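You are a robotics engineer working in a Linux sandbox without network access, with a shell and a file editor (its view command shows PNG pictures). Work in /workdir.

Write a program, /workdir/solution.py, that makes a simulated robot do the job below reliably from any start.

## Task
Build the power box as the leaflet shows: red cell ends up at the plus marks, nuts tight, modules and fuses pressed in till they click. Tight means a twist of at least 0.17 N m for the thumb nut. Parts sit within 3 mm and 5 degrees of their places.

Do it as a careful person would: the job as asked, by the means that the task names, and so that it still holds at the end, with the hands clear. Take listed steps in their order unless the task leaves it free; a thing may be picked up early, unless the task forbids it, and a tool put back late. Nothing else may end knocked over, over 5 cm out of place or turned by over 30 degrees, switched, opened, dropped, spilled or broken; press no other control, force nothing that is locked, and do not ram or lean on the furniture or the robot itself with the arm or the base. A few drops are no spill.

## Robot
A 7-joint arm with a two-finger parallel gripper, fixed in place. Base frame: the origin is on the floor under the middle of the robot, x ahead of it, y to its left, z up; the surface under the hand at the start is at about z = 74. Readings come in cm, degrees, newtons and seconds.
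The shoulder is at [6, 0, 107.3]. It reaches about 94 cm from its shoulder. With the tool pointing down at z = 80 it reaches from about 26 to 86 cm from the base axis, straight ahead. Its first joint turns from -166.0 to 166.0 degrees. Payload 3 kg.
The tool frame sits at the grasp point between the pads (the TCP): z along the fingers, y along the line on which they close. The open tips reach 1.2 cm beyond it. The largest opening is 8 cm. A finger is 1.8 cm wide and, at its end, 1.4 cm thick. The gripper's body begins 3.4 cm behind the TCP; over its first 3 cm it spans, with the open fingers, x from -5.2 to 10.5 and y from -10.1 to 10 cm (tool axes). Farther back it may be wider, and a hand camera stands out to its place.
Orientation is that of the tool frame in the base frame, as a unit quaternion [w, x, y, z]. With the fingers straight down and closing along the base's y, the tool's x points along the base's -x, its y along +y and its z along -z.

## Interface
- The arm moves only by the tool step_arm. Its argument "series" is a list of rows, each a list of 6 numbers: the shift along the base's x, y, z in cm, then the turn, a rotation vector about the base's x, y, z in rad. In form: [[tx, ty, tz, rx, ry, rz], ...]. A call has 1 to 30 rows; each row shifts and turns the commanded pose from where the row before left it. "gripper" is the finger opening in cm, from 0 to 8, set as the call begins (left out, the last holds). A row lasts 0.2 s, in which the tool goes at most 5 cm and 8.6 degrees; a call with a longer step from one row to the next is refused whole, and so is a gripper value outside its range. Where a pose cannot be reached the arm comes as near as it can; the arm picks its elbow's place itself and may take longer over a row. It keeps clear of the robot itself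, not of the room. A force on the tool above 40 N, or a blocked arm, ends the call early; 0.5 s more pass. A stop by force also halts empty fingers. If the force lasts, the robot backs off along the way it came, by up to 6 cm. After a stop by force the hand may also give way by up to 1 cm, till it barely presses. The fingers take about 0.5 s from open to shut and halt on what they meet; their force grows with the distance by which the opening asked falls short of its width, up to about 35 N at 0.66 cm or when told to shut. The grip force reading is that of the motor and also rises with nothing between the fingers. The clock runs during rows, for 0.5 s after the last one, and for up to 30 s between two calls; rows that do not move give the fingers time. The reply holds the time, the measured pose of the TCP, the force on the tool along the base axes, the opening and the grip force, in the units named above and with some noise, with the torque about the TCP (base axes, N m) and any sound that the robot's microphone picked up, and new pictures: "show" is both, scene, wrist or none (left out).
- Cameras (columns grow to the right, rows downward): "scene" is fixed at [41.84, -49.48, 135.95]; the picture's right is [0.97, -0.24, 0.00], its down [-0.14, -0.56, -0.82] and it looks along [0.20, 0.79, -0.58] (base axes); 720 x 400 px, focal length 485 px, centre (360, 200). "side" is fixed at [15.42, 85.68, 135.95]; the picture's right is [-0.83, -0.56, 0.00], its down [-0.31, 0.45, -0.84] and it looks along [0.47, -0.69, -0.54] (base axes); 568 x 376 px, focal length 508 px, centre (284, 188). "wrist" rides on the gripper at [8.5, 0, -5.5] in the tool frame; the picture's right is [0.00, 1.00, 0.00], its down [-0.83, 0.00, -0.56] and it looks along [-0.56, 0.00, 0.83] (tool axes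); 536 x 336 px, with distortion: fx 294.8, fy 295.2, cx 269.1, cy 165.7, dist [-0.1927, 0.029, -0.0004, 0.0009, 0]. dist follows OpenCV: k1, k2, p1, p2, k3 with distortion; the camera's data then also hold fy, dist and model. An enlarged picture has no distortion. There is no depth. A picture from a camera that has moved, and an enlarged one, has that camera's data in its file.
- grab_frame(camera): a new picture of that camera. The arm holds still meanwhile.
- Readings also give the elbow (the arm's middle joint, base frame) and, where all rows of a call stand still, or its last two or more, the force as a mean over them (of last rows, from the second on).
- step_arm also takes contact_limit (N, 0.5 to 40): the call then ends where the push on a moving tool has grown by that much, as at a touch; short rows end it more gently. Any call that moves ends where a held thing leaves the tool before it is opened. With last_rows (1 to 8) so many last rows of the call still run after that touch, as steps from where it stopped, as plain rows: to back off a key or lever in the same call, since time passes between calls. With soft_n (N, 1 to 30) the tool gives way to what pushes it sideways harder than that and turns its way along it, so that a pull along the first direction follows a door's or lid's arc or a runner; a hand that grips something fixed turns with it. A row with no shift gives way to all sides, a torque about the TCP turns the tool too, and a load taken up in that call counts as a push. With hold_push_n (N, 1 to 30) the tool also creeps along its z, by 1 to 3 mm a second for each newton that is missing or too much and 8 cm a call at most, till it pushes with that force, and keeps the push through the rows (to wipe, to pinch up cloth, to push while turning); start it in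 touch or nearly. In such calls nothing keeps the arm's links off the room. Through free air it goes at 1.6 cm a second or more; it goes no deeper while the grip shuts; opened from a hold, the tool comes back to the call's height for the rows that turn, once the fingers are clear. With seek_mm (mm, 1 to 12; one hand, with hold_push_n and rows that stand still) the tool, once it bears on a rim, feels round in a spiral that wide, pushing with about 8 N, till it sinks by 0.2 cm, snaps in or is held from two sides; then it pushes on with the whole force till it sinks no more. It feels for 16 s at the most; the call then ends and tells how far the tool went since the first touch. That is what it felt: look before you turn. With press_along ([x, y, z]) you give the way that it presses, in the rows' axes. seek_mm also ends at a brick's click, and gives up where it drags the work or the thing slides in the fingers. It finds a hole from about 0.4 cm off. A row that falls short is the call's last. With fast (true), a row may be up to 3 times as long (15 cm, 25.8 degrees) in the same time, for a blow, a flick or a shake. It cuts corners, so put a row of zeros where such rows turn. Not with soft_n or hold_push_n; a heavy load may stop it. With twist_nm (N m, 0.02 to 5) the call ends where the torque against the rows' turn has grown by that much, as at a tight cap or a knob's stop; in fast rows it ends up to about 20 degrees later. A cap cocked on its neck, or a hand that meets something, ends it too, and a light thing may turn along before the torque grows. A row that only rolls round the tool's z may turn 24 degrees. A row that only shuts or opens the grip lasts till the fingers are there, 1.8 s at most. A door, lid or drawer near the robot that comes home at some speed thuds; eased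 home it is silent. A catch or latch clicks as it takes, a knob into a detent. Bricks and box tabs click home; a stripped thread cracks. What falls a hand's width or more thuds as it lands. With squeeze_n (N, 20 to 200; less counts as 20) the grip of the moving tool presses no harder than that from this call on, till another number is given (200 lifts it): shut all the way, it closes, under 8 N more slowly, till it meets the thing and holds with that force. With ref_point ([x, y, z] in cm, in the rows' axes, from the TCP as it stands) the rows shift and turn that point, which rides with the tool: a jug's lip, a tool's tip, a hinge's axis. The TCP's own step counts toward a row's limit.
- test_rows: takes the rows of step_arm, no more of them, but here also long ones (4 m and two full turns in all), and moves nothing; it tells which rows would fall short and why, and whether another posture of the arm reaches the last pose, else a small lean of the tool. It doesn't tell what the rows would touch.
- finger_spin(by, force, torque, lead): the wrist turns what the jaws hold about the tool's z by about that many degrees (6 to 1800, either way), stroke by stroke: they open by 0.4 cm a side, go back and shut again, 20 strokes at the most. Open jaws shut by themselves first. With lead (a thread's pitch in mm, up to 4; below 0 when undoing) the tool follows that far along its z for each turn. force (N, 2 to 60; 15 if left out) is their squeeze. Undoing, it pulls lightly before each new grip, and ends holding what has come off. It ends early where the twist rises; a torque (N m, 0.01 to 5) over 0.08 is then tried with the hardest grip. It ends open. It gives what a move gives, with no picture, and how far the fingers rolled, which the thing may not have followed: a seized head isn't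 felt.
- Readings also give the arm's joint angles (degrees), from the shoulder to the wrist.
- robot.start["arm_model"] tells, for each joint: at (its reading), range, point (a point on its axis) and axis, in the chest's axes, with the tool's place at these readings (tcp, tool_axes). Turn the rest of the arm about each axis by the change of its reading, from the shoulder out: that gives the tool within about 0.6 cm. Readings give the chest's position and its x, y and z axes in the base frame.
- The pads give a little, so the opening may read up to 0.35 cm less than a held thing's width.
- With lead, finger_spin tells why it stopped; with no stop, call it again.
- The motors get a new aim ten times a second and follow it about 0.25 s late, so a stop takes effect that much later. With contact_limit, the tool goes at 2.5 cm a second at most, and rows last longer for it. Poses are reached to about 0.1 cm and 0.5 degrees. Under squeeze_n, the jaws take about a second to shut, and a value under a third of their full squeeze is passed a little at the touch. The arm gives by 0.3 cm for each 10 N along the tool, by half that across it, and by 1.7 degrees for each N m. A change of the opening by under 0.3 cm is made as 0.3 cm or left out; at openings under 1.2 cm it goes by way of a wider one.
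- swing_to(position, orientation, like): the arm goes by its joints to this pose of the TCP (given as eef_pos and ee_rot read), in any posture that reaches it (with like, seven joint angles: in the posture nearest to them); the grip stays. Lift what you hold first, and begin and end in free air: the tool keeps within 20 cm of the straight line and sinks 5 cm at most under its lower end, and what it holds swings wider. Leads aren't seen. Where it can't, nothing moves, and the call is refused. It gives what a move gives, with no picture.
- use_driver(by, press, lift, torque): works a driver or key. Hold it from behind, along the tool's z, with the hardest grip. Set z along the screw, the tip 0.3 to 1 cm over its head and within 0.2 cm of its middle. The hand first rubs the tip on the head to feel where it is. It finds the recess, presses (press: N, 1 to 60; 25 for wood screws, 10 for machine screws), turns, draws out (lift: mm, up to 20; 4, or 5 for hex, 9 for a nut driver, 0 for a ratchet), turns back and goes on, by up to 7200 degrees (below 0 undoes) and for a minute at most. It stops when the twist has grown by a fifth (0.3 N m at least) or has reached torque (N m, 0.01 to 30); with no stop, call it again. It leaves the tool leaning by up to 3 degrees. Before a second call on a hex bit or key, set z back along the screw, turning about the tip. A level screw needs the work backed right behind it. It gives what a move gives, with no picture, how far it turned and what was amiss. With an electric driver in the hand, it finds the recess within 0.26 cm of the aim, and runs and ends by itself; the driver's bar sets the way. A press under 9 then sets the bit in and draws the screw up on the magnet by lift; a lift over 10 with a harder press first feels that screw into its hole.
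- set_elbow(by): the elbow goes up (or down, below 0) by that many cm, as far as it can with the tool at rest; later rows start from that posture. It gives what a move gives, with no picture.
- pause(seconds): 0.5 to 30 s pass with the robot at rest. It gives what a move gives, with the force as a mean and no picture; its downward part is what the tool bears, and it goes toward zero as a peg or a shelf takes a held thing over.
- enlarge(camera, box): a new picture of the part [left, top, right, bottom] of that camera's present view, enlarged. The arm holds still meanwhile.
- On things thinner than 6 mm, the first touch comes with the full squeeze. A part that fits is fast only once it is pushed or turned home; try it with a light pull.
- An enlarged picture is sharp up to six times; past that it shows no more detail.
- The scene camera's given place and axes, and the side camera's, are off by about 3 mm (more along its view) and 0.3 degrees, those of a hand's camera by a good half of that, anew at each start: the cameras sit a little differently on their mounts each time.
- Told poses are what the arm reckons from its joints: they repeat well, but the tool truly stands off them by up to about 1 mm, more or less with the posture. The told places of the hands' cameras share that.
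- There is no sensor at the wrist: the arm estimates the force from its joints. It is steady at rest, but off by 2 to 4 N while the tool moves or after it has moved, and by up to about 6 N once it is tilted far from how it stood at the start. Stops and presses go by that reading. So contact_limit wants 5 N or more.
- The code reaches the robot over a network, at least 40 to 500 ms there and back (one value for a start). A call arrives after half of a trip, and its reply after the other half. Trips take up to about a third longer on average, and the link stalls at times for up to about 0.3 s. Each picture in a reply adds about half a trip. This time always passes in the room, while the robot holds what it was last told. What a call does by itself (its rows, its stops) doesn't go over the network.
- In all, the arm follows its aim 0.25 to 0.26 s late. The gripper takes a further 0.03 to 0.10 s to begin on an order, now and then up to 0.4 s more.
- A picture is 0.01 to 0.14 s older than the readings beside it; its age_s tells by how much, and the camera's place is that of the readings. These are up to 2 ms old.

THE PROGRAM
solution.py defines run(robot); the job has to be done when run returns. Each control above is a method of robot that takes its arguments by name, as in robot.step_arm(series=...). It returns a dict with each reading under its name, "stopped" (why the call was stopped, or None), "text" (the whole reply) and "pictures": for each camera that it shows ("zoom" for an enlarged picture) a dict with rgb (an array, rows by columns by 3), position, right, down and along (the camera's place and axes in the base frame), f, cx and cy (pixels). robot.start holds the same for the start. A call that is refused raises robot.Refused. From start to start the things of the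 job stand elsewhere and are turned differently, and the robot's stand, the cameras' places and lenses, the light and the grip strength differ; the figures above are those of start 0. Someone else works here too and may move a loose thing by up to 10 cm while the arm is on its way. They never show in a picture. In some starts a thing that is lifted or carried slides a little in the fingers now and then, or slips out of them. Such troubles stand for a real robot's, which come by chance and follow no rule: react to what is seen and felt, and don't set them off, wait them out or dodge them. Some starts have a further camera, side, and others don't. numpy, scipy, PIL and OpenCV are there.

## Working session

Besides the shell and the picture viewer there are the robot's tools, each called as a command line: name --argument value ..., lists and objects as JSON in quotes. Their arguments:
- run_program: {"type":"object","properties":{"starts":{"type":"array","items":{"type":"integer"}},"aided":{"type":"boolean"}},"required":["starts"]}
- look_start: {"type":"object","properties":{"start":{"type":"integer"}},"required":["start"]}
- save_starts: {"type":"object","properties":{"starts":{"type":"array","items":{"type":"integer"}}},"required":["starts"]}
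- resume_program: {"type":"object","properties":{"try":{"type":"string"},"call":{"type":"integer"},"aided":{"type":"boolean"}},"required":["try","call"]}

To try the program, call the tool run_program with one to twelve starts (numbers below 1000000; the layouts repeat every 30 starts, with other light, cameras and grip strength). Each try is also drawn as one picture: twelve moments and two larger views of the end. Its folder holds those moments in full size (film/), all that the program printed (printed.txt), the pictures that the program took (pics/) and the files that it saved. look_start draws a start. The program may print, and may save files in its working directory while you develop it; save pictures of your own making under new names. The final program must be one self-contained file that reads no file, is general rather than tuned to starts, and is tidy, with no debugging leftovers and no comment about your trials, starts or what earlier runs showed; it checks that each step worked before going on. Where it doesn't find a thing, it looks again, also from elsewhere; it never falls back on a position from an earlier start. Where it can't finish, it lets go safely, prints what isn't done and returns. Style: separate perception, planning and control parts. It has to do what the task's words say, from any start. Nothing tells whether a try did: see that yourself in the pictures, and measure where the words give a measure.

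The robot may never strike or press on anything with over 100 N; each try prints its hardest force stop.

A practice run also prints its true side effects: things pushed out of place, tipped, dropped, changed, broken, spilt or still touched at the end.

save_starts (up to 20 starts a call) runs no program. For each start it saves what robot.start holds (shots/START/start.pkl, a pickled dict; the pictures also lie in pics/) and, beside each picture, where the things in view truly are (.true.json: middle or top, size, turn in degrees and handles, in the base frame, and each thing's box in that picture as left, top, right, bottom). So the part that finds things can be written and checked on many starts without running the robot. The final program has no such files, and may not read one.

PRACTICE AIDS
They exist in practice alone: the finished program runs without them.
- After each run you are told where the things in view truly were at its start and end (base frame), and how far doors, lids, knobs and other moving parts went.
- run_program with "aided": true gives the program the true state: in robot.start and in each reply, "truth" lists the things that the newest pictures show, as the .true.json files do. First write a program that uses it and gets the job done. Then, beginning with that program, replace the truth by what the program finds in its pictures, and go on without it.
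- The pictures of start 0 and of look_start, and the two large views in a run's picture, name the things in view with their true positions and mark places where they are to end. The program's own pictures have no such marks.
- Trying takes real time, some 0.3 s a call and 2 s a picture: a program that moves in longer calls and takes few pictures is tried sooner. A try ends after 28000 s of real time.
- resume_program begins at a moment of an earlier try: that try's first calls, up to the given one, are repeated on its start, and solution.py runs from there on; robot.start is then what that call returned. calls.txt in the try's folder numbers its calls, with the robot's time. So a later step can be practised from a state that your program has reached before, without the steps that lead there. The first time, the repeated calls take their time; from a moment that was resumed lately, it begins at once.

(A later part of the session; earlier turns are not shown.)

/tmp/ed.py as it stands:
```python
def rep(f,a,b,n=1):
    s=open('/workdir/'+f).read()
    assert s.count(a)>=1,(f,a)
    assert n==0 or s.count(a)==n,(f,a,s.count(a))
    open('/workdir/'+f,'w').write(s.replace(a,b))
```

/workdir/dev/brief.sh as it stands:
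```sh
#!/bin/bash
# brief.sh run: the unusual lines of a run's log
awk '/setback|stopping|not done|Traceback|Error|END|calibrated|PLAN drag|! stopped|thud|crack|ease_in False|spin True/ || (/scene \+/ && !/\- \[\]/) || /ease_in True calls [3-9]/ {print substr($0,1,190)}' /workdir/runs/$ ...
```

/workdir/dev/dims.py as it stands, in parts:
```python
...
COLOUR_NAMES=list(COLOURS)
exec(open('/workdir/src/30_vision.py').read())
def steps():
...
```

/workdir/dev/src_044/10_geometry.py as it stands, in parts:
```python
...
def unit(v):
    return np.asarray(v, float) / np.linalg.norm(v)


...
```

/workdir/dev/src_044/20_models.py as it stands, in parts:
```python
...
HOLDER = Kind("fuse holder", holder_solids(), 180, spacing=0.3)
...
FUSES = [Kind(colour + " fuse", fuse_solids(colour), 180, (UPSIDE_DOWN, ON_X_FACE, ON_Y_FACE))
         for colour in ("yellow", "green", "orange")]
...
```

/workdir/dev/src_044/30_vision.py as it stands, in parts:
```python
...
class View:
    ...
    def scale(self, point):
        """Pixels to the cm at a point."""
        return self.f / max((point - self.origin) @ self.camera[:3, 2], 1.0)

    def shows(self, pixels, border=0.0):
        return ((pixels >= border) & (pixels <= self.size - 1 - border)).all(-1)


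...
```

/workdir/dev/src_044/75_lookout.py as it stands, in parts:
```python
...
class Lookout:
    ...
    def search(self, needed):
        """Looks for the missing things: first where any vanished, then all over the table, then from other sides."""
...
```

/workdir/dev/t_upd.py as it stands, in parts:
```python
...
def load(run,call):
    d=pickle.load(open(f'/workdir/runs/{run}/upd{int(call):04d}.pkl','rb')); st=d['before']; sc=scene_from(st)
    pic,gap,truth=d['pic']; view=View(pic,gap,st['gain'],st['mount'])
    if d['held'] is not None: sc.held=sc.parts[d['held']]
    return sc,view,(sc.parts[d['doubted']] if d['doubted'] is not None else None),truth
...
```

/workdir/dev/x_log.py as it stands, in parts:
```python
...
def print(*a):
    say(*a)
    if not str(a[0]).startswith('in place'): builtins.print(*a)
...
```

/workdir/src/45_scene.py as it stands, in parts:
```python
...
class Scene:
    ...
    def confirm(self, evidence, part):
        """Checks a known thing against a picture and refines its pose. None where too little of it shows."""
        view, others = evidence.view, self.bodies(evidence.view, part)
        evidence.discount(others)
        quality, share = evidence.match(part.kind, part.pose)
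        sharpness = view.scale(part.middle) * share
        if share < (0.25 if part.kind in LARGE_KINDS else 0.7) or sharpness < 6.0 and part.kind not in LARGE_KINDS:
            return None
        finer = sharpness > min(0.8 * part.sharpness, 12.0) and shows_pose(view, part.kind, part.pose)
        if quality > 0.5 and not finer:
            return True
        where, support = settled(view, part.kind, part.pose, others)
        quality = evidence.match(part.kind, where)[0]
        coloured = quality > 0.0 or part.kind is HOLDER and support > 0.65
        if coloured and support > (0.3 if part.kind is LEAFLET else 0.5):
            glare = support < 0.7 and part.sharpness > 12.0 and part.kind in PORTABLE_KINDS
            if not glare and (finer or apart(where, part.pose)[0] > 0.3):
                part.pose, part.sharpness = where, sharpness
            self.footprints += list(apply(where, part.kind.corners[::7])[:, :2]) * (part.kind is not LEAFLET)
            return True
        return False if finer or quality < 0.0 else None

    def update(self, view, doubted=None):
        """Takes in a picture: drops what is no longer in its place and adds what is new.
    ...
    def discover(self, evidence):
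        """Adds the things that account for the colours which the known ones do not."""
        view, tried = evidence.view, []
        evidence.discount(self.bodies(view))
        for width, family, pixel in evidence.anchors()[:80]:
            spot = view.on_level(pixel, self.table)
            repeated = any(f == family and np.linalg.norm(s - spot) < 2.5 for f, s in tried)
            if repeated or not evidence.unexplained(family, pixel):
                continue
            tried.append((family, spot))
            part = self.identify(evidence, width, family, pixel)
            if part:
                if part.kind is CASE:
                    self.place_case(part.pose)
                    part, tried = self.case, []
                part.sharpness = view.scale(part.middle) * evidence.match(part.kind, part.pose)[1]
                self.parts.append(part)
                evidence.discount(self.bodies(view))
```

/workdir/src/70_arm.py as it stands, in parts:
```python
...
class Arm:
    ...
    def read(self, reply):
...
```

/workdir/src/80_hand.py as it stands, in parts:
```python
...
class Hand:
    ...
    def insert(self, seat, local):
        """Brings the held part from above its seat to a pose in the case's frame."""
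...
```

```bash
cd /workdir && for s in 786 843 874 905 937 969 1033; do echo == $s; dev/brief.sh 049_start$s | grep -v -E "calibrated|END|twist at the wrist|turns too hard" | cut -c1-170; done
```

```text
== 786
[112 224s]    ! stopped in row 3: it sank and bears again, or is held from two sides; the commanded pose is now the measured one
[112 224s]  ease_in True calls 3 [0.03, -0.09, 0.0] [-1.1, 1.6, 2.9]
[133 263s] PLAN drag clamp plate [60.7, 11.1, 74.6] [-6.0, -10.4, 0.0] pitch 0
[358 1006s]    ! stopped in row 1: the force on the tool passed its limit at 40 N (the readings are from after the stop); the commanded pose is now the measured one
== 843
[138 313s]  scene + [('thumb nut', [56.0, -24.0, 75.0])] - [('thumb nut', [56.0, -25.0, 75.0])]
[300 978s]  scene + [] - [('green fuse', [54.0, -47.0, 74.0])]
[301 978s] PLAN drag orange fuse [66.4, -31.5, 74.5] [5.8, -1.6, 0.0] pitch 0
[400 1202s]    ! stopped in row 21: the held thing left the tool; the commanded pose is now the measured one
[400 1202s] setback: the yellow fuse slipped out of the fingers
[413 1230s]    ! stopped in row 4: the held thing left the tool; the commanded pose is now the measured one
[413 1230s] setback: the yellow fuse slipped out of the fingers
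== 874
[143 276s] setback: the fingers did not close on the copper link as they should
== 905
[304 915s]  scene + [] - [('yellow fuse', [60.0, -6.0, 76.0])]
[315 945s]    ! stopped in row 3: it sank and bears again, or is held from two sides; the commanded pose is now the measured one
[316 946s]  ease_in True calls 4 [-0.08, -0.36, 0.29] [-2.7, 0.7, 8.3]
[340 989s] setback: the fingers did not close on the orange fuse as they should
[381 1068s]  scene + [('orange fuse', [69.0, 1.0, 75.0])] - [('orange fuse', [70.0, -2.0, 76.0])]
[416 1138s]  scene + [('orange fuse', [69.0, 1.0, 75.0])] - [('orange fuse', [70.0, -2.0, 76.0])]
[451 1209s]  scene + [('orange fuse', [69.0, 1.0, 75.0])] - [('orange fuse', [70.0, -2.0, 76.0])]
[547 1392s]  scene + [('green fuse', [72.0, -1.0, 75.0])] - [('green fuse', [72.0, -4.0, 76.0])]
[605 1508s]    ! stopped in row 1: the force on the tool passed its limit at 40 N (the readings are from after the stop); the commanded pose is now the measured one
== 937
[53 112s]  scene + [('leaflet', [99.0, 19.0, 87.0])] - [('leaflet', [99.0, 18.0, 87.0])]
[304 964s]    ! stopped in row 1: the force on the tool passed its limit at 43 N (the readings are from after the stop); the commanded pose is now the measured one
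[311 973s]  scene + [] - [('orange fuse', [30.0, 17.0, 76.0])]
[311 973s] setback: the orange fuse is not where it was
[340 1041s]    ! stopped in row 16: the held thing left the tool; the commanded pose is now the measured one
[340 1041s] setback: the orange fuse slipped out of the fingers
[384 1134s]    ! stopped in row 1: the force on the tool passed its limit at 40 N (the readings are from after the stop); the commanded pose is now the measured one
[412 1188s]    ! stopped in row 1: the force on the tool passed its limit at 40 N (the readings are from after the stop); the commanded pose is now the measured one
== 969
[19 32s]  scene + [('fuse holder', [63.0, -8.0, 75.0]), ('yellow fuse', [48.0, -1.0, 75.0]), ('orange fuse', [55.0, -7.0, 75.0]), ('green fuse', [50.0, -11.0, 75.0]), ('c
[142 274s]    ! heard: thud
[142 274s]    ! stopped in row 12: the held thing left the tool; the commanded pose is now the measured one
[142 274s] setback: the copper link slipped out of the fingers
== 1033
[17 31s]  scene + [('cell', [58.0, 40.0, 78.0]), ('copper link', [40.0, 36.0, 75.0])] - [('cell', [57.0, 40.0, 78.0])]
[44 91s]  scene + [] - [('cell', [80.0, 42.0, 78.0])]
[44 91s] setback: the cell is not where it was
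[97 206s]  scene + [('thumb nut', [40.0, 36.0, 75.0])] - [('copper link', [40.0, 36.0, 75.0])]
[113 236s]  scene + [('copper link', [40.0, 36.0, 75.0])] - [('thumb nut', [40.0, 36.0, 75.0])]
[373 1049s]    ! stopped in row 4: the held thing left the tool; the commanded pose is now the measured one
[373 1049s] setback: the orange fuse slipped out of the fingers
[415 1132s]    ! stopped in row 1: the force on the tool passed its limit at 40 N (the readings are from after the stop); the commanded pose is now the measured one
[464 1221s]  scene + [] - [('orange fuse', [82.0, -51.0, 74.0])]
[464 1221s] setback: the orange fuse is not where it was
```

```bash
cd /workdir && awk -F'[][ ]' '$2>=300 && $2<=500' runs/049_start905/log.txt | grep -v -E "^\S+ \S+ {6,}|hold: nominal|case \[" | cut -c1-190 | head -80
```

```text
[300 912s]  press 0.02 clicks 1
[300 912s] in place: the usb module
[304 915s]  scene + [] - [('yellow fuse', [60.0, -6.0, 76.0])]
[304 915s] PLAN yellow fuse [61.2, -6.9, 76.2] HOME yaw -256>88 pitch 12>12 w 2.9 open 4.9 level 9 true-est [-0.85, 0.42, -0.1] tilt 0/0 dyaw 5
[307 925s]  hover corr [0.0, 0.0] [] true-est [-0.85, 0.42, -0.1] tilt 0/0 dyaw 5
[310 931s]  gap 2.86 [1.1, 1.2, 0.5]
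[312 934s]     tight [-0.18, 0.04, -0.06] [0.3, 0.2, -0.2] sup 0.96 true-est [-0.44, -0.06, 0.26] tilt 0/1 dyaw 4
[315 945s]    ! stopped in row 3: it sank and bears again, or is held from two sides; the commanded pose is now the measured one
[316 946s]  ease_in True calls 4 [-0.08, -0.36, 0.29] [-2.7, 0.7, 8.3]
[327 965s]    ! heard: snap
[329 967s]  press -0.06 clicks 1
[329 967s] in place: the yellow fuse
[333 971s] PLAN orange fuse [64.2, 2.7, 74.6] stage [52.0, 8.0] yaw 81>-9 pitch 6>6 w 3.4 open 5.4 level 3 true-est [-0.0, 0.01, -0.15] tilt 90/90 dyaw 0
[336 981s]  hover corr [0.08, 0.12] [np.float64(1.0)] true-est [-0.0, 0.09, -0.15] tilt 90/90 dyaw 0
[340 989s] setback: the fingers did not close on the orange fuse as they should
[343 994s]  scene + [('orange fuse', [72.0, -3.0, 75.0])] - []
[346 997s] PLAN orange fuse [71.8, -3.2, 74.6] stage [69.0, -0.0] yaw -2>-62 pitch -18>-18 w 2.9 open 4.9 level 4 true-est [0.07, 0.01, -0.15] tilt 90/90 dyaw 0
[349 1007s]  hover corr [0.04, 0.11] [np.float64(0.98)] true-est [0.1, -0.02, -0.15] tilt 90/90 dyaw 0
[352 1013s]  gap 2.81 [0.1, -0.1, 1.5]
[355 1017s]     tight [-0.08, -0.02, 0.13] [-0.0, 0.6, 0.0] sup 0.99 true-est [0.04, -0.0, -0.03] tilt 90/91 dyaw 0
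[357 1021s]  release: tool-goal [0.08, -0.07, -0.15, 0.47, 0.35, -0.12] [-0.5, 0.1, 1.5]
[364 1031s] PLAN orange fuse [70.1, -2.0, 74.6] stage [70.0, -2.0] yaw -242>-75 pitch 30>-60 w 2.9 open 4.9 level 5 true-est [0.04, 0.04, -0.15] tilt 90/90 dyaw 0
[367 1040s]  hover corr [0.17, 0.09] [np.float64(0.93)] true-est [-0.05, 0.19, -0.15] tilt 90/90 dyaw 0
[370 1046s]  gap 2.81 [1.0, 1.0, 2.1]
[373 1055s]     tight [0.05, -0.02, 0.09] [0.1, 0.5, -0.2] sup 0.93 true-est [-0.21, -0.02, 0.12] tilt 1/1 dyaw 0
[375 1059s]  release: tool-goal [0.07, 0.01, 0.07, 0.64, -0.01, 0.5] [0.6, 2.7, 1.8]
[381 1068s]  scene + [('orange fuse', [69.0, 1.0, 75.0])] - [('orange fuse', [70.0, -2.0, 76.0])]
[382 1068s] PLAN orange fuse [69.3, 0.9, 74.6] stage [70.0, -0.0] yaw -73>77 pitch -12>-12 w 2.9 open 4.9 level 5 true-est [-0.06, 0.04, -0.15] tilt 90/90 dyaw 0
[385 1079s]  hover corr [0.16, 0.19] [np.float64(1.0)] true-est [-0.0, -0.11, -0.15] tilt 90/90 dyaw 0
[388 1085s]  gap 2.82 [0.9, 0.9, 1.1]
[391 1092s]     tight [-0.17, 0.01, 0.08] [0.1, -0.5, -0.2] sup 1.0 true-est [0.06, 0.03, 0.03] tilt 90/91 dyaw 0
[393 1096s]  release: tool-goal [0.05, -0.01, -0.12, 0.75, -0.22, 0.61] [1.0, 0.0, 2.0]
[400 1104s] PLAN orange fuse [70.0, -2.0, 74.6] stage [70.0, -2.0] yaw 77>-60 pitch 30>-60 w 2.9 open 4.9 level 5 true-est [0.06, 0.05, -0.15] tilt 90/90 dyaw 0
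[403 1113s]  hover corr [0.14, 0.22] [np.float64(1.0)] true-est [0.03, 0.18, -0.15] tilt 90/90 dyaw 0
[406 1119s]  gap 2.81 [-0.4, 1.8, 0.7]
[408 1125s]     tight [0.05, -0.02, 0.1] [-0.1, 0.7, -0.1] sup 0.7 true-est [-0.13, 0.03, 0.09] tilt 0/1 dyaw -0
[410 1129s]  release: tool-goal [0.05, -0.06, 0.04, 0.63, 0.48, 0.15] [1.3, 1.9, 1.5]
[416 1138s]  scene + [('orange fuse', [69.0, 1.0, 75.0])] - [('orange fuse', [70.0, -2.0, 76.0])]
[417 1138s] PLAN orange fuse [68.5, 0.5, 74.6] stage [70.0, -0.0] yaw -60>-270 pitch -18>-18 w 2.9 open 4.9 level 5 true-est [-0.05, 0.09, -0.15] tilt 90/90 dyaw 0
[420 1149s]  hover corr [0.15, 0.15] [np.float64(0.97)] true-est [0.01, -0.05, -0.15] tilt 90/90 dyaw 0
[423 1155s]  gap 2.82 [-0.2, 2.2, 1.8]
[426 1162s]     tight [-0.17, 0.02, 0.06] [0.2, -0.3, -0.2] sup 0.98 true-est [0.07, 0.03, -0.01] tilt 90/90 dyaw 0
[428 1166s]  release: tool-goal [0.1, 0.01, -0.12, 0.24, -0.15, 0.52] [-0.2, -1.2, 1.9]
[435 1174s] PLAN orange fuse [70.1, -2.0, 74.6] stage [70.0, -2.0] yaw -269>-60 pitch 30>-60 w 2.9 open 4.9 level 5 true-est [0.03, 0.02, -0.15] tilt 90/90 dyaw 0
[438 1184s]  hover corr [0.17, 0.17] [np.float64(1.0)] true-est [0.04, 0.19, -0.15] tilt 90/90 dyaw 0
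[441 1190s]  gap 2.81 [-0.2, 2.0, -0.6]
[443 1196s]     tight [0.08, -0.01, 0.11] [0.0, 0.7, -0.3] sup 0.72 true-est [-0.18, -0.01, 0.13] tilt 0/1 dyaw -0
[445 1200s]  release: tool-goal [0.0, 0.01, 0.08, 1.09, 0.24, 0.15] [0.6, 2.5, 1.3]
[451 1209s]  scene + [('orange fuse', [69.0, 1.0, 75.0])] - [('orange fuse', [70.0, -2.0, 76.0])]
[452 1209s] PLAN orange fuse [68.5, 0.6, 74.6] stage [70.0, -0.0] yaw -60>90 pitch -18>-18 w 2.9 open 4.9 level 5 true-est [-0.04, -0.0, -0.15] tilt 90/90 dyaw 0
[455 1220s]  hover corr [0.13, 0.08] [np.float64(0.97)] true-est [-0.04, -0.13, -0.15] tilt 90/90 dyaw 0
[458 1226s]  gap 2.82 [0.5, 1.7, 1.4]
[461 1233s]     tight [-0.12, -0.01, 0.11] [0.1, -0.3, -0.2] sup 0.98 true-est [-0.0, 0.02, 0.02] tilt 90/90 dyaw 0
[463 1237s]  release: tool-goal [0.08, -0.01, -0.14, 0.28, -0.23, 0.53] [0.8, -0.2, 1.9]
[470 1245s] PLAN orange fuse [69.9, -2.0, 74.6] stage [70.0, -2.0] yaw 90>-60 pitch 30>-60 w 2.9 open 4.9 level 5 true-est [0.06, 0.01, -0.15] tilt 90/90 dyaw 0
[473 1255s]  hover corr [0.16, 0.2] [np.float64(1.0)] true-est [-0.0, 0.15, -0.15] tilt 90/90 dyaw 0
[476 1261s]  gap 2.79 [-0.7, 1.7, 0.6]
[478 1267s]     tight [0.05, 0.02, 0.07] [0.1, 0.3, 0.0] sup 0.89 true-est [-0.22, 0.01, 0.09] tilt 1/0 dyaw -0
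[480 1271s]  release: tool-goal [-0.07, -0.0, 0.14, 0.2, 0.04, 0.14] [0.1, 2.1, 2.7]
[487 1280s] PLAN orange fuse [69.9, -2.1, 75.8] HOME yaw -239>88 pitch -0>0 w 2.9 open 4.9 level 9 true-est [-0.01, 0.07, -0.1] tilt 0/0 dyaw -1
[490 1288s]  hover corr [0.07, 0.45] [np.float64(1.0)] true-est [-0.09, 0.05, -0.1] tilt 0/0 dyaw -0
[493 1294s]  gap 2.83 [1.4, 1.2, 1.8]
[495 1297s]     tight [-0.02, -0.01, 0.11] [0.0, -0.1, -0.0] sup 0.9 true-est [0.02, -0.02, 0.02] tilt 0/0 dyaw -0
[496 1300s]  ease_in True calls 1 [-0.02, 0.05, -0.11] [-3.8, 1.3, 5.8]
```

```bash
cd /workdir && awk -F'[][ ]' '$2>=135 && $2<=165' runs/049_start874/log.txt | grep -v -E "^\S+ \S+ {6,}|hold: nominal|case \[" | cut -c1-190 | head -12; echo; awk -F'[][ ]' '$2>=365 && $2<=480' runs/049_start1033/log.txt | grep -E "PLAN|scene|setback" | cut -c1-190; grep -h "orange fuse', \[30" runs/049_start937/log.txt | cut -c1-250
```

```text
[136 257s] PLAN copper link [79.3, 20.2, 74.7] HOME yaw -197>-178 pitch -0>-0 w 1.8 open 3.8 level 14 true-est [0.02, -0.01, -0.12] tilt 0/0 dyaw -0
[139 268s]  hover corr [0.06, 0.1] [np.float64(0.96), np.float64(0.03), np.float64(0.03)] true-est [-0.02, 0.04, -0.12] tilt 0/0 dyaw -0
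[143 276s] setback: the fingers did not close on the copper link as they should
[146 282s]  scene + [('copper link', [80.0, 30.0, 75.0])] - []
[148 285s] PLAN copper link [80.3, 29.7, 74.7] HOME yaw -17>2 pitch 6>6 w 1.8 open 3.8 level 14 true-est [-0.0, -0.05, -0.12] tilt 0/0 dyaw -0
[151 295s]  hover corr [0.05, 0.08] [np.float64(0.89), np.float64(0.05), np.float64(0.09), np.float64(0.04)] true-est [0.05, -0.05, -0.12] tilt 0/0 dyaw -0
[154 300s]  gap 1.74 [0.3, 0.0, -1.2]
[156 304s]     tight [-0.02, -0.01, 0.07] [-0.0, 0.1, 0.0] sup 0.72 true-est [-0.04, -0.02, 0.06] tilt 0/0 dyaw 0
[157 308s]  ease_in True calls 1 [0.05, 0.06, -0.05] [1.6, 0.1, 1.9]
[160 310s]  inspect [0.03, 0.35] sup 0.84 true-est [0.09, -0.03, -0.15] tilt 0/0 dyaw 0
[160 310s] in place: a copper link
[163 312s] PLAN copper link [50.3, 27.0, 74.7] HOME yaw 7>2 pitch -0>0 w 1.8 open 3.8 level 14 true-est [-0.04, -0.02, -0.12] tilt 0/0 dyaw 0

[366 1034s] PLAN orange fuse [51.8, 4.2, 75.7] HOME yaw 29>-270 pitch -0>0 w 0.9 open 2.9 level 11 true-est [0.18, -0.05, -0.02] tilt 0/0 dyaw 1
[373 1049s] setback: the orange fuse slipped out of the fingers
[377 1052s] PLAN yellow fuse [75.1, -7.0, 74.5] stage [72.0, -6.0] yaw -67>-75 pitch 30>-60 w 2.9 open 4.9 level 5 true-est [0.08, -0.03, -0.07] tilt 90/90 dyaw 0
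[394 1088s] PLAN yellow fuse [71.9, -6.0, 75.7] HOME yaw -75>0 pitch -6>-6 w 2.9 open 4.9 level 9 true-est [0.13, 0.03, -0.02] tilt 0/0 dyaw -0
[423 1140s] PLAN green fuse [70.1, -15.9, 74.5] stage [70.0, -18.0] yaw -84>-90 pitch 30>-60 w 2.9 open 4.9 level 5 true-est [0.07, -0.07, -0.07] tilt 90/90 dyaw 0
[440 1172s] PLAN green fuse [69.9, -18.1, 75.7] HOME yaw 89>-180 pitch -0>0 w 2.9 open 4.9 level 9 true-est [0.18, -0.05, -0.02] tilt 0/0 dyaw 1
[464 1221s]  scene + [] - [('orange fuse', [82.0, -51.0, 74.0])]
[464 1221s] setback: the orange fuse is not where it was
[474 1234s]  scene + [('orange fuse', [52.0, 4.0, 76.0])] - []
[477 1237s] PLAN orange fuse [51.5, 3.9, 75.7] HOME yaw -60>0 pitch -0>-0 w 2.9 open 4.9 level 11 true-est [0.14, -0.0, -0.02] tilt 0/0 dyaw -0
[168 380s]  scene + [('orange fuse', [30.0, 17.0, 76.0])] - []
[311 973s]  scene + [] - [('orange fuse', [30.0, 17.0, 76.0])]
```

```bash
cd /workdir && cat > dev/t_topple.py <<'E'
import glob,re,sys,collections
rows=[]
for f in sorted(glob.glob('/workdir/runs/0[34]*_start*/log.txt')):
    if int(f.split('/')[-2][:3])<37: continue
    L=open(f).read().splitlines()
    P=[i for i,l in enumerate(L) if ' PLAN ' in l and 'drag' not in l]
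    for a in P:
        m=re.search(r'PLAN (\w+ fuse) (\[.*?\]) stage (\[.*?\]) yaw (\S+)>(\S+) pitch (\S+)>(\S+) w (\S+).* tilt (\d+)/',L[a])
        if not m or m[6]==m[7]: continue
        nxt=[i for i in P if i>a]
        seg=L[a:nxt[0]] if nxt else L[a:]
        rel=[l for l in seg if 'release:' in l]
        n2=[L[i] for i in nxt if m[1] in L[i]]
        if not rel or not n2 or any('setback' in l for l in seg): continue
        t=re.search(r'tilt (\d+)/',n2[0])
        rows.append((f.split('/')[-2],m[1][:3],m[3],m[5],m[6],m[7],m[8],t and int(t[1]),rel[0].split('tool-goal')[1]))
C=collections.Counter((r[4],r[5],r[6],r[7] is not None and r[7]<20) for r in rows)
for k in sorted(C): print(k,C[k])
for r in rows:
    if r[7] is None or r[7]>20: print(r)
E
python3 dev/t_topple.py; grep "yellow fuse" runs/049_start905/log.txt | grep scene | cut -c1-260
```

```text
('-0', '0', '2.9', False) 7
('-0', '0', '3.4', False) 24
('-48', '42', '2.9', True) 27
('30', '-60', '2.9', False) 10
('30', '-60', '2.9', True) 125
('037_start11', 'ora', '[46.0, -30.0]', '83', '-0', '0', '3.4', 90, ' [0.03, -0.0, -0.03, 0.28, -0.35, 0.02] [-0.5, 0.3, 1.4]')
('037_start11', 'gre', '[53.0, -40.0]', '22', '-0', '0', '3.4', 90, ' [0.06, -0.03, -0.04, -0.08, 0.09, 0.38] [-0.4, 0.4, 1.1]')
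('037_start13', 'gre', '[70.0, -18.0]', '6', '-0', '0', '3.4', 90, ' [-0.0, 0.08, -0.1, -0.32, 0.34, 0.59] [1.3, 0.2, 1.0]')
('037_start14', 'ora', '[57.0, -7.0]', '31', '-0', '0', '3.4', 90, ' [0.08, 0.01, -0.04, -0.26, -0.37, 0.04] [1.2, 0.0, 2.5]')
('037_start14', 'ora', '[57.0, -5.0]', '-209', '-0', '0', '3.4', 90, ' [0.03, -0.01, -0.05, -0.29, 0.1, 0.11] [0.3, 0.7, 1.6]')
('037_start14', 'gre', '[63.0, -33.0]', '47', '-0', '0', '2.9', 90, ' [0.07, -0.06, -0.11, -0.36, 0.01, 0.31] [-1.5, 2.3, 0.5]')
('037_start9', 'yel', '[49.0, 2.0]', '26', '-0', '0', '3.4', 90, ' [0.05, -0.06, -0.03, 0.15, 0.05, -0.11] [-1.6, -0.3, 1.4]')
('038_start15', 'ora', '[53.0, -5.0]', '45', '-0', '0', '2.9', 90, ' [0.03, -0.01, -0.05, -0.28, 0.17, -0.13] [-0.8, -0.4, -0.8]')
('038_start16', 'gre', '[54.0, -22.0]', '-81', '-0', '0', '3.4', 90, ' [0.05, -0.03, -0.07, -0.54, -0.03, -0.59] [0.7, -0.5, 1.0]')
('039_start130', 'ora', '[72.0, -10.0]', '-90', '30', '-60', '2.9', 90, ' [0.07, -0.17, -0.3, 4.67, -0.03, -0.07] [-0.3, -1.4, 1.5]')
('039_start38', 'gre', '[62.0, 2.0]', '-225', '30', '-60', '2.9', 90, ' [0.03, -0.07, -0.07, 0.32, 0.38, 0.17] [-1.3, -1.6, -0.7]')
('039_start74', 'yel', '[52.0, -28.0]', '1', '-0', '0', '2.9', 90, ' [-0.01, -0.0, -0.08, 0.12, 0.3, -0.18] [-0.4, -0.3, 0.5]')
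('039_start74', 'gre', '[63.0, -33.0]', '47', '-0', '0', '2.9', 90, ' [0.04, -0.01, -0.09, -0.07, -0.07, -0.05] [-0.9, -1.0, 1.1]')
('039_start74', 'gre', '[62.0, -32.0]', '-105', '30', '-60', '2.9', 90, ' [0.02, 0.06, -0.05, -0.02, -0.06, -0.06] [-0.8, -1.7, 2.8]')
('039_start75', 'ora', '[52.0, -6.0]', '-225', '30', '-60', '2.9', 90, ' [0.02, 0.02, -0.06, 0.02, 0.13, 0.08] [0.7, 1.6, 1.4]')
('039_start75', 'gre', '[52.0, -10.0]', '-263', '-0', '0', '2.9', 90, ' [-0.02, -0.05, -0.13, -0.49, -0.09, 0.23] [-0.2, 0.2, 2.1]')
('039_start93', 'yel', '[52.0, -30.0]', '-9', '-0', '0', '3.4', 90, ' [0.07, 0.01, -0.03, -0.28, 0.38, -0.27] [1.2, 1.5, 0.9]')
('042_start104', 'ora', '[57.0, -7.0]', '32', '-0', '0', '3.4', 90, ' [0.04, 0.0, -0.08, -0.13, -0.41, 0.16] [-1.7, 1.0, 1.7]')
('042_start104', 'yel', '[54.0, -30.0]', '-269', '-0', '0', '2.9', 90, ' [0.0, 0.01, -0.05, -0.47, -0.04, 0.14] [-2.4, 0.5, 1.3]')
('042_start151', 'gre', '[59.0, -13.0]', '56', '-0', '0', '3.4', 90, ' [0.05, -0.06, -0.13, 0.38, -0.09, 0.34] [0.1, -3.7, 0.8]')
('043_start180', 'gre', '[69.0, -5.0]', '57', '-0', '0', '3.4', 90, ' [0.06, -0.0, -0.13, 0.11, -0.04, 0.0] [2.0, 0.9, 0.1]')
('043_start369', 'yel', '[49.0, 2.0]', '26', '-0', '0', '3.4', 90, ' [0.05, -0.04, -0.06, 0.08, -0.18, 0.22] [1.3, 0.5, 1.3]')
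('043_start400', 'gre', '[70.0, -15.0]', '-70', '-0', '0', '3.4', 90, ' [0.1, 0.01, -0.11, -0.31, 0.08, -0.0] [0.0, 0.4, -0.7]')
('043_start431', 'ora', '[46.0, -30.0]', '83', '-0', '0', '3.4', 90, ' [0.05, -0.03, -0.05, 0.09, -0.57, -0.12] [-1.7, 0.1, 3.5]')
('043_start431', 'gre', '[53.0, -40.0]', '23', '-0', '0', '3.4', 90, ' [-0.01, -0.04, -0.09, -0.2, -0.17, 0.66] [-0.7, 0.2, 1.5]')
('043_start493', 'gre', '[70.0, -18.0]', '6', '-0', '0', '3.4', 90, ' [0.05, -0.02, -0.11, 0.06, -0.03, -0.25] [0.2, 1.3, 2.9]')
('043_start493', 'ora', '[52.0, 4.0]', '-60', '30', '-60', '2.9', 90, ' [-0.04, 0.03, 0.12, 0.39, 0.2, 0.02] [0.5, 2.1, -0.4]')
('044_start523', 'yel', '[72.0, -6.0]', '-75', '30', '-60', '2.9', 90, ' [0.08, 0.06, -0.01, -0.35, 0.19, 0.23] [-0.6, 0.9, -1.0]')
('044_start523', 'yel', '[73.0, -5.0]', '46', '-0', '0', '3.4', 90, ' [-0.01, -0.04, -0.08, 0.11, -0.02, -0.37] [0.8, 1.6, 0.4]')
('044_start647', 'yel', '[51.0, -8.0]', '-251', '-0', '0', '2.9', 90, ' [0.0, -0.02, -0.11, 0.13, -0.2, 0.57] [-0.2, 1.6, 0.6]')
('044_start709', 'yel', '[56.0, 0.0]', '-3', '-0', '0', '3.4', 90, ' [0.01, 0.02, -0.04, 0.18, -0.27, 0.35] [2.0, -0.3, 1.3]')
('044_start721', 'gre', '[58.0, -14.0]', '86', '-0', '0', '3.4', 90, ' [0.07, -0.08, -0.02, -0.0, -0.4, -0.09] [1.6, -0.2, 0.6]')
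('044_start753', 'yel', '[52.0, -30.0]', '-9', '-0', '0', '3.4', 90, ' [0.1, -0.04, -0.01, 0.01, 0.21, 0.05] [2.0, -1.2, 1.4]')
('049_start1001', 'ora', '[46.0, -30.0]', '83', '-0', '0', '3.4', 90, ' [0.03, 0.04, -0.04, -0.3, -0.09, 0.27] [-1.1, 0.6, 2.4]')
('049_start1033', 'gre', '[70.0, -18.0]', '6', '-0', '0', '3.4', 90, ' [0.03, 0.02, -0.04, -0.23, 0.06, 0.6] [1.8, -1.2, 0.1]')
('049_start523', 'gre', '[70.0, -18.0]', '6', '-0', '0', '3.4', 90, ' [0.04, 0.01, -0.09, -0.21, -0.09, 0.18] [0.5, 0.8, 2.0]')
('049_start721', 'gre', '[58.0, -14.0]', '86', '-0', '0', '3.4', 90, ' [0.08, -0.02, -0.04, -0.13, -0.29, -0.03] [1.4, 0.2, 1.9]')
('049_start905', 'ora', '[70.0, -2.0]', '-75', '30', '-60', '2.9', 90, ' [0.07, 0.01, 0.07, 0.64, -0.01, 0.5] [0.6, 2.7, 1.8]')
('049_start905', 'ora', '[70.0, -2.0]', '-60', '30', '-60', '2.9', 90, ' [0.05, -0.06, 0.04, 0.63, 0.48, 0.15] [1.3, 1.9, 1.5]')
('049_start905', 'ora', '[70.0, -2.0]', '-60', '30', '-60', '2.9', 90, ' [0.0, 0.01, 0.08, 1.09, 0.24, 0.15] [0.6, 2.5, 1.3]')
('049_start905', 'gre', '[72.0, -4.0]', '-90', '30', '-60', '2.9', 90, ' [0.02, -0.03, 0.06, 0.75, -0.1, 0.2] [0.2, 2.4, 2.1]')
[19 36s]  scene + [('fuse holder', [60.0, -6.0, 75.0]), ('clamp plate', [51.0, 6.0, 75.0]), ('yellow fuse', [60.0, -6.0, 76.0]), ('copper link', [52.0, 18.0, 75.0])] - []
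[109 235s]  scene + [('yellow fuse', [60.0, -6.0, 76.0])] - []
[304 915s]  scene + [] - [('yellow fuse', [60.0, -6.0, 76.0])]
```

```bash
cd /workdir && cat >> dev/t_topple.py <<'E'
import numpy as np
print('----')
out=[]
for r in rows:
    if r[5] in('-60','42'):
        v=eval(r[8].split('] [')[0]+']'); yaw=np.radians(float(r[3])); ax=np.array([-np.sin(yaw),np.cos(yaw)])
        out.append((r[5],round(float(np.dot(v[3:5],ax)),2),v[2],r[7] is not None and r[7]<20))
for p in('-60','42'):
    ok=np.array([o[1:3] for o in out if o[0]==p and o[3]]); print(p,'stood: lean pct',np.percentile(ok[:,0],[0,5,25,50,75,95,100]).round(2),'z',np.percentile(ok[:,1],[0,5,25,50,75,95,100]).round(2))
    print('  fell',[o[1:3] for o in out if o[0]==p and not o[3]])
E
python3 dev/t_topple.py | sed -n '/----/,$p'; sed -n 370,378p runs/049_start905/calls.txt; python3 dev/t_upd.py 049_start905:109 049_start905:303 049_start905:304 049_start905:307
```

```text
----
-60 stood: lean pct [-0.88 -0.34 -0.06  0.28  0.79  5.7   6.52] z [-0.72 -0.34 -0.07 -0.01  0.1   0.19  0.36]
  fell [(4.67, -0.3), (-0.49, -0.07), (-0.0, -0.05), (-0.11, -0.06), (0.44, 0.12), (-0.29, -0.01), (0.62, 0.07), (0.79, 0.04), (1.06, 0.08), (0.75, 0.06)]
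42 stood: lean pct [-0.31 -0.2  -0.01  0.12  0.26  0.36  0.4 ] z [-0.23 -0.19 -0.12 -0.08 -0.06  0.02  0.03]
  fell []
370 1046.4 s step_arm
371 1053.2 s step_arm
372 1054.8 s step_arm
373 1055.0 s enlarge
374 1056.0 s step_arm
375 1058.6 s step_arm
376 1060.2 s step_arm
377 1061.5 s step_arm
378 1062.9 s step_arm
049_start905:109 doubted None
049_start905:303 doubted None
049_start905:304 doubted yellow fuse
049_start905:307 doubted None
```

View /workdir/view/a.png

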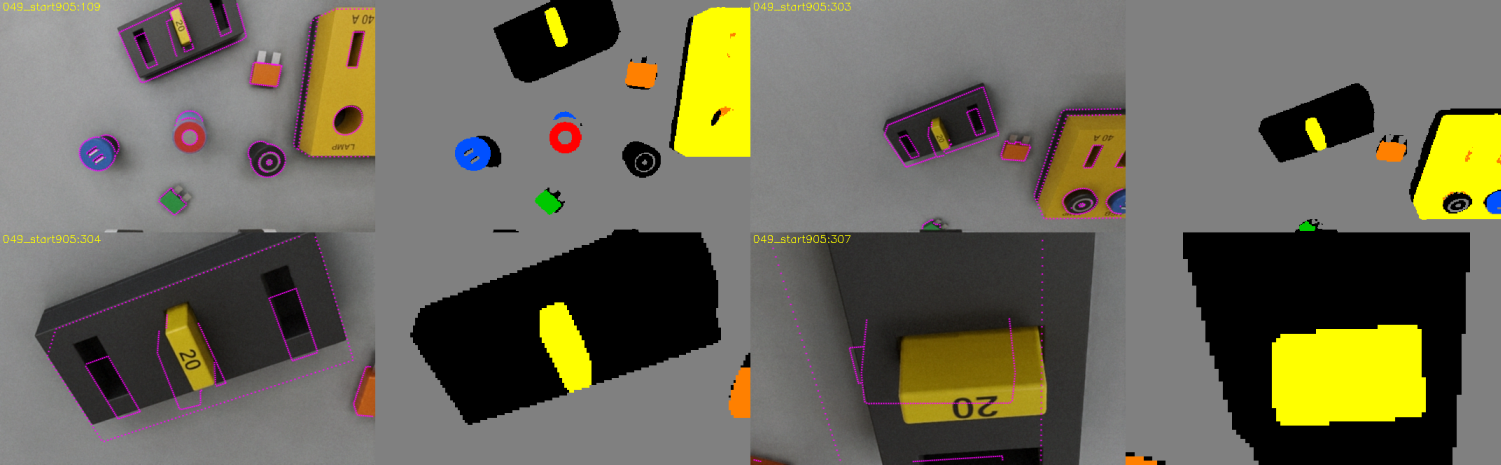

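```bash
cd /workdir && cat > /tmp/t.py <<'E'
import glob,pickle,numpy as np
prev=None
for f in sorted(glob.glob('/workdir/runs/049_start905/upd*.pkl')):
    st=pickle.load(open(f,'rb'))['before']
    s=[(n[:6],np.round(w[:3,3],2).tolist(),round(np.degrees(np.arctan2(w[1,0],w[0,0]))),round(float(sh),1)) for n,w,seat,sh in st['parts'] if n in('yellow fuse','fuse holder') and seat is None]
    if s!=prev: print(f[-8:-4],s)
    prev=s
E
python3 /tmp/t.py | head -20; echo; for f in runs/03[789]_*/log.txt runs/04[2349]_*/log.txt; do grep -H -B1 "hover corr \[0.0, 0.0\] \[\]" $f | grep -v "^--" | cut -c1-175; done | sed 's|runs/||; s|/log.txt||' | head -40; cat runs/03[789]_*/log.txt runs/04[2349]_*/log.txt | grep -c "hover corr"
```

```text
0002 []
0021 [('fuse h', [60.36, -6.41, 74.1], 109, 7.5), ('yellow', [60.37, -6.45, 74.5], -71, 7.5)]
0023 [('fuse h', [60.35, -6.44, 74.1], 109, 7.2), ('yellow', [60.35, -6.48, 74.5], -70, 8.1)]
0025 [('fuse h', [60.39, -6.44, 74.1], 109, 7.7), ('yellow', [60.34, -6.43, 74.5], -71, 10.2)]
0094 [('fuse h', [60.33, -6.42, 74.1], 109, 11.8), ('yellow', [60.32, -6.41, 74.5], -70, 15.1)]
0109 [('fuse h', [60.74, -6.83, 74.1], 110, 16.1), ('yellow', [61.15, -6.92, 74.5], -76, 15.6)]
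0112 [('fuse h', [60.75, -6.27, 74.1], 109, 12.6), ('yellow', [61.15, -6.92, 74.5], -76, 15.6), ('yellow', [60.32, -6.41, 74.5], 110, 7.6)]
0125 [('fuse h', [60.86, -6.35, 74.1], 110, 18.0), ('yellow', [61.15, -6.92, 74.5], -76, 15.6), ('yellow', [60.32, -6.41, 74.5], 110, 7.6)]
0307 [('fuse h', [61.24, -6.09, 74.1], 109, 32.6), ('yellow', [61.15, -6.92, 74.5], -76, 15.6)]
0332 [('fuse h', [61.24, -6.09, 74.1], 109, 32.6)]
0333 [('fuse h', [60.99, -6.19, 74.1], 108, 13.4)]
0346 [('fuse h', [60.99, -6.31, 74.1], 108, 14.3)]
0364 [('fuse h', [61.01, -6.29, 74.1], 108, 14.7)]
0382 [('fuse h', [61.03, -6.29, 74.1], 108, 14.0)]
0400 [('fuse h', [61.0, -6.31, 74.1], 108, 14.7)]
0417 [('fuse h', [61.0, -6.32, 74.1], 108, 14.1)]
0435 [('fuse h', [60.98, -6.3, 74.1], 108, 14.7)]
0452 [('fuse h', [61.0, -6.29, 74.1], 108, 14.2)]
0470 [('fuse h', [60.97, -6.29, 74.1], 108, 14.6)]
0487 [('fuse h', [60.99, -6.32, 74.1], 108, 14.1)]

038_start17-[364 955s] PLAN orange fuse [68.9, -16.2, 74.5] stage [60.0, -28.0] yaw -187>-75 pitch 30>-60 w 2.9 open 4.9 level 6 true-est [0.03, 0.05, -0.13] tilt
038_start17:[367 966s]  hover corr [0.0, 0.0] [] true-est [0.03, 0.05, -0.13] tilt 90/90 dyaw 0
039_start127-[324 896s] PLAN orange fuse [60.0, -2.0, 74.5] stage [60.0, -2.0] yaw -155>-75 pitch 30>-60 w 2.9 open 4.9 level 5 true-est [0.03, 0.01, -0.09] tilt 
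039_start127:[327 907s]  hover corr [0.0, 0.0] [] true-est [0.03, 0.01, -0.09] tilt 90/90 dyaw 0
039_start130-[452 1273s] PLAN green fuse [72.0, -14.1, 74.5] stage [70.0, -14.0] yaw -160>-120 pitch 30>-60 w 2.9 open 4.9 level 5 true-est [0.01, -0.02, -0.15] t
039_start130:[455 1286s]  hover corr [0.0, 0.0] [] true-est [0.01, -0.02, -0.15] tilt 90/90 dyaw 0
039_start38-[80 153s] PLAN cell [65.9, 28.1, 75.7] stage [66.0, 28.0] yaw -203>-270 pitch 30>-60 w 3.2 open 5.2 level 5 true-est [0.01, 0.0, -0.11] tilt 90/90 dya
039_start38:[83 165s]  hover corr [0.0, 0.0] [] true-est [0.01, 0.0, -0.11] tilt 90/90 dyaw 0
039_start65-[41 71s] PLAN cell [82.4, 46.1, 77.5] stage [54.0, 24.0] yaw 30>0 pitch 36>36 w 3.2 open 5.2 level 11 true-est [-0.17, 0.19, 0.05] tilt 180/180 dyaw 0
039_start65:[44 81s]  hover corr [0.0, 0.0] [] true-est [-0.17, 0.19, 0.05] tilt 180/180 dyaw 0
043_start104-[431 1077s] PLAN green fuse [64.0, -32.0, 74.6] stage [62.0, -32.0] yaw -133>-105 pitch 30>-60 w 2.9 open 4.9 level 5 true-est [-0.01, 0.12, -0.18] t
043_start104:[433 1088s]  hover corr [0.0, 0.0] [] true-est [-0.01, 0.12, -0.18] tilt 90/90 dyaw 0
043_start275-[41 76s] PLAN cell [82.2, 46.3, 77.6] stage [54.0, 24.0] yaw 30>0 pitch 36>36 w 3.2 open 5.2 level 15 true-est [-0.01, -0.04, -0.08] tilt 180/180 dya
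043_start275:[44 87s]  hover corr [0.0, 0.0] [] true-est [-0.01, -0.04, -0.08] tilt 180/180 dyaw 0
043_start307-[325 927s] PLAN orange fuse [60.1, -2.1, 74.6] stage [60.0, -2.0] yaw -155>-75 pitch 30>-60 w 2.9 open 4.9 level 5 true-est [0.03, 0.05, -0.18] tilt 
043_start307:[328 938s]  hover corr [0.0, 0.0] [] true-est [0.03, 0.05, -0.18] tilt 90/90 dyaw 0
043_start338-[80 157s] PLAN cell [66.0, 28.0, 75.7] stage [66.0, 28.0] yaw -203>90 pitch 30>-60 w 3.2 open 5.2 level 5 true-est [0.0, -0.02, -0.05] tilt 90/90 dya
043_start338:[83 168s]  hover corr [0.0, 0.0] [] true-est [0.0, -0.02, -0.05] tilt 90/90 dyaw 0
043_start400-[425 1204s] PLAN green fuse [72.0, -14.0, 74.6] stage [70.0, -14.0] yaw -160>-120 pitch 30>-60 w 2.9 open 4.9 level 5 true-est [-0.0, 0.08, -0.22] ti
043_start400:[428 1217s]  hover corr [0.0, 0.0] [] true-est [-0.0, 0.08, -0.22] tilt 90/90 dyaw 0
044_start338-[80 148s] PLAN cell [66.1, 28.0, 75.7] stage [66.0, 28.0] yaw -203>90 pitch 30>-60 w 3.2 open 5.2 level 5 true-est [0.05, 0.02, -0.06] tilt 90/90 dya
044_start338:[83 160s]  hover corr [0.0, 0.0] [] true-est [0.05, 0.02, -0.06] tilt 90/90 dyaw 0
044_start554-[415 1076s] PLAN green fuse [64.1, -32.2, 74.5] stage [62.0, -32.0] yaw -133>-105 pitch 30>-60 w 2.9 open 4.9 level 5 true-est [0.02, 0.05, -0.13] ti
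044_start554:[417 1088s]  hover corr [0.0, 0.0] [] true-est [0.02, 0.05, -0.13] tilt 90/90 dyaw 0
044_start647-[327 977s] PLAN orange fuse [68.8, -16.1, 74.4] stage [60.0, -28.0] yaw -187>-75 pitch 30>-60 w 2.9 open 4.9 level 6 true-est [0.07, -0.04, -0.02] ti
044_start647:[330 989s]  hover corr [0.0, 0.0] [] true-est [0.07, -0.04, -0.02] tilt 90/90 dyaw 0
044_start721-[459 1192s] PLAN yellow fuse [70.2, -7.0, 77.9] stage [59.0, -5.0] yaw 6>-225 pitch 6>-48 w 0.9 open 2.9 level 7 true-est [0.14, -0.06, -1.84] tilt 0
044_start721:[462 1201s]  hover corr [0.0, 0.0] [] true-est [0.14, -0.06, -1.84] tilt 0/180 dyaw 1
049_start1033-[49 103s] PLAN cell [80.5, 41.9, 77.5] HOME yaw -180>-270 pitch -24>-24 w 3.2 open 5.2 level 19 
049_start1033:[51 113s]  hover corr [0.0, 0.0] [] 
049_start905-[41 80s] PLAN cell [82.3, 46.3, 77.6] stage [52.0, 24.0] yaw 30>0 pitch 36>36 w 3.2 open 5.2 level 11 true-est [-0.06, -0.03, -0.1] tilt 180/180 dyaw
049_start905:[44 92s]  hover corr [0.0, 0.0] [] true-est [-0.06, -0.03, -0.1] tilt 180/180 dyaw 0
049_start905-[304 915s] PLAN yellow fuse [61.2, -6.9, 76.2] HOME yaw -256>88 pitch 12>12 w 2.9 open 4.9 level 9 true-est [-0.85, 0.42, -0.1] tilt 0/0 dyaw 5
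049_start905:[307 925s]  hover corr [0.0, 0.0] [] true-est [-0.85, 0.42, -0.1] tilt 0/0 dyaw 5
049_start937-[332 1010s] PLAN orange fuse [60.0, -2.1, 74.5] stage [60.0, -2.0] yaw -154>-75 pitch 30>-60 w 2.9 open 4.9 level 5 true-est [0.12, 0.09, -0.12] tilt
049_start937:[335 1023s]  hover corr [0.0, 0.0] [] true-est [0.12, 0.09, -0.12] tilt 90/90 dyaw 0
1329
```

```bash
cd /workdir && ls runs/049_start905/upd00[89]* runs/049_start905/upd01[012]* | tr '\n' ' '; python3 dev/t_upd.py 049_start905:94 049_start905:112 && python3 - <<'E'
from PIL import Image
im=Image.open('/workdir/view/a.png'); print(im.size); im.resize((int(im.width*1.1),int(im.height*1.1))).save('/workdir/view/a.png')
E
```

```text
runs/049_start905/upd0091.pkl runs/049_start905/upd0094.pkl runs/049_start905/upd0109.pkl runs/049_start905/upd0112.pkl runs/049_start905/upd0125.pkl runs/049_start905/upd0128.pkl 049_start905:94 doubted None
049_start905:112 doubted None
(1501, 232)
```

View /workdir/view/a.png

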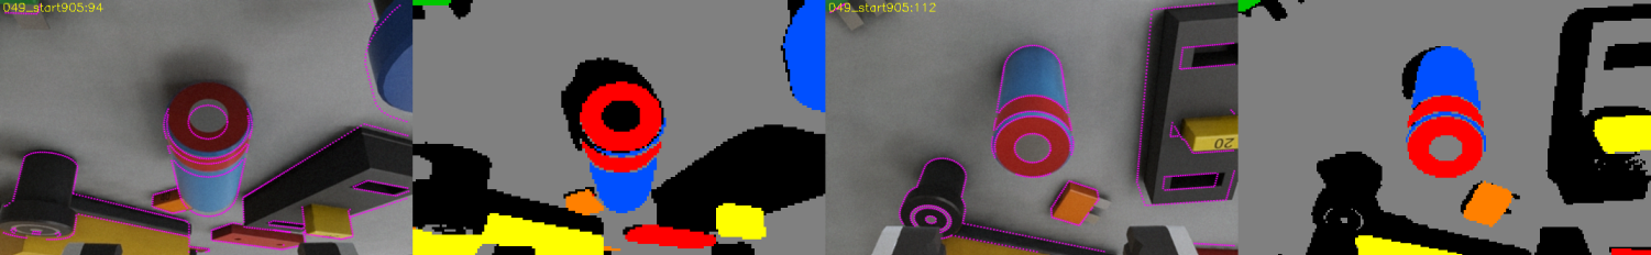

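```bash
cd /workdir && python3 - <<'E'
import sys; sys.path.insert(0,'dev')
from ed import rep
rep('src/30_vision.py','''    def shows(self, pixels, border=0.0):
''','''    def sharpness(self, point):
        """How finely the view tells where a thing lies; a flat view tells its distance poorly."""
        return self.scale(point) * min(1.0, 1.5 * unit(self.origin - point)[2])

    def shows(self, pixels, border=0.0):
''')
rep('src/45_scene.py','sharpness = view.scale(part.middle) * share','sharpness = view.sharpness(part.middle) * share')
rep('src/45_scene.py','part.sharpness = view.scale(part.middle) * evidence','part.sharpness = view.sharpness(part.middle) * evidence')
E
cat > /tmp/t.py <<'E'
import sys; __name__='x'
exec(open('/workdir/dev/t_upd.py').read())
sc,view,d,t=load('049_start905',94); sc.update(view,d)
print([(p.kind.name,np.round(p.middle,2),round(p.sharpness,1)) for p in sc.parts if p.kind in FUSES+[HOLDER]])
E
python3 /tmp/t.py
cat > solution.py <<'E'
import numpy as np
S=[0.0]*6
def show(tag,r):
    T=[t for t in r.get('truth') or [] if t['name']=='orange fuse']
    print(tag,r.get('eef_pos'),r.get('ft_force'),r.get('finger_gap'),[(t['centre'],t['tilt'],t['yaw']) for t in T])
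def look(robot): show('   ',robot.enlarge(camera='wrist',box=[160,150,380,290]))
def run(robot):
    show('start',robot.start); look(robot); gap=robot.start['finger_gap']
    r=robot.step_arm(series=[S]*2,gripper=gap+0.1); show('ease',r); look(robot)
    r=robot.step_arm(series=[S]*2,gripper=gap+0.8); show('open',r); look(robot)
    for k in range(3):
        r=robot.step_arm(series=[[0,0,1.0,0,0,0]]); show('up',r); look(robot)
E
```

```text
[('orange fuse', array([64.2 ,  2.71, 74.55]), np.float64(13.7)), ('green fuse', array([79.66, -8.18, 74.55]), np.float64(11.3)), ('fuse holder', array([60.33, -6.42, 75.2 ]), np.float64(11.8)), ('yellow fuse', array([60.32, -6.41, 76.2 ]), np.float64(15.1))]
```

resume_program --try "049_start905" --call 375 --aided true

```text
start 905: the program ran to its end; ended at 1067 s after 11 calls; force stops 0; side effects: none; picture: runs/050_start905/film.png
truly, at the start (base frame, cm): power box case middle [66.9, 19.3, 79.8], turned -92.0 degrees; battery cell middle [69.2, 39.5, 77.5], turned -15.0 degrees; battery cell middle [81.5, 24.5, 75.6], turned -166.0 degrees; battery cell middle [49.8, 39.9, 75.6], turned 157.0 degrees; battery cell middle [82.2, 46.3, 77.5], turned -3.0 degrees; copper link middle [51.9, 17.7, 74.6], turned -82.0 degrees; copper link middle [57.7, 42.7, 74.6], turned -4.0 degrees; clamp plate middle [50.9, 6.4, 74.5], turned 11.0 degrees; thumb nut middle [55.6, 32.2, 74.8], turned -93.0 degrees; thumb nut middle [49.7, 30.0, 74.8], turned -95.0 degrees; yellow fuse middle [60.3, -6.5, 76.1], turned -71.0 degrees; green fuse middle [79.7, -8.3, 74.4], turned 131.0 degrees; orange fuse middle [64.2, 2.7, 74.4], turned 171.0 degrees; usb module middle [72.3, -16.3, 76.0], turned -59.0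 degrees; lamp module middle [73.9, 2.5, 76.0], turned -154.0 degrees
truly, at the end (base frame, cm): power box case middle [66.9, 19.3, 79.8], turned -92.0 degrees; battery cell middle [64.9, 27.9, 79.0], turned -17.0 degrees; battery cell middle [69.4, 27.8, 79.0], turned 174.0 degrees; battery cell middle [64.6, 22.3, 79.0], turned 73.0 degrees; battery cell middle [69.3, 22.2, 79.0], turned -35.0 degrees; copper link middle [67.1, 27.9, 83.1], turned -91.0 degrees; copper link middle [67.0, 22.3, 83.1], turned -92.0 degrees; clamp plate middle [67.1, 25.1, 84.3], turned 89.0 degrees; thumb nut middle [67.2, 27.9, 85.6], turned 143.0 degrees; thumb nut middle [67.0, 22.3, 85.6], turned -83.0 degrees; yellow fuse middle [63.3, 16.6, 78.2], turned -91.0 degrees; green fuse middle [79.7, -8.3, 74.4], turned 131.0 degrees; orange fuse middle [69.2, 0.9, 74.4], turned -74.0 degrees; usb module middle [69.7, 15.5, 77.5], turned -92.0 degrees; lamp module middle [69.5, 10.1, 77.5], turned -140.0 degrees; fuse holder middle [61.0, -6.3, 75.1], turned -72.0 degrees
start [70.36, -3.05, 77.45] [0.6, 2.7, 1.8] 2.81 [([70.1, -2.0, 75.7], 1, -74.0)]
    None None None [([70.1, -2.0, 75.7], 1, -74.0)]
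ease [70.36, -3.05, 77.45] [0.6, 2.7, 1.3] 2.92 [([69.2, 0.9, 74.4], 90, -74.0)]
    None None None [([69.2, 0.9, 74.4], 90, -74.0)]
open [70.36, -3.05, 77.45] [0.6, 2.8, 1.3] 3.61 [([69.2, 0.9, 74.4], 90, -74.0)]
    None None None [([69.2, 0.9, 74.4], 90, -74.0)]
up [70.31, -3.05, 78.4] [0.5, 1.5, -0.4] 3.61 [([69.2, 0.9, 74.4], 90, -74.0)]
    None None None [([69.2, 0.9, 74.4], 90, -74.0)]
up [70.32, -3.03, 79.35] [0.2, 3.1, 0.6] 3.61 [([69.2, 0.9, 74.4], 90, -74.0)]
    None None None [([69.2, 0.9, 74.4], 90, -74.0)]
up [70.29, -3.04, 80.39] [1.5, 2.8, 0.8] 3.61 [([69.2, 0.9, 74.4], 90, -74.0)]
    None None None [([69.2, 0.9, 74.4], 90, -74.0)]
```

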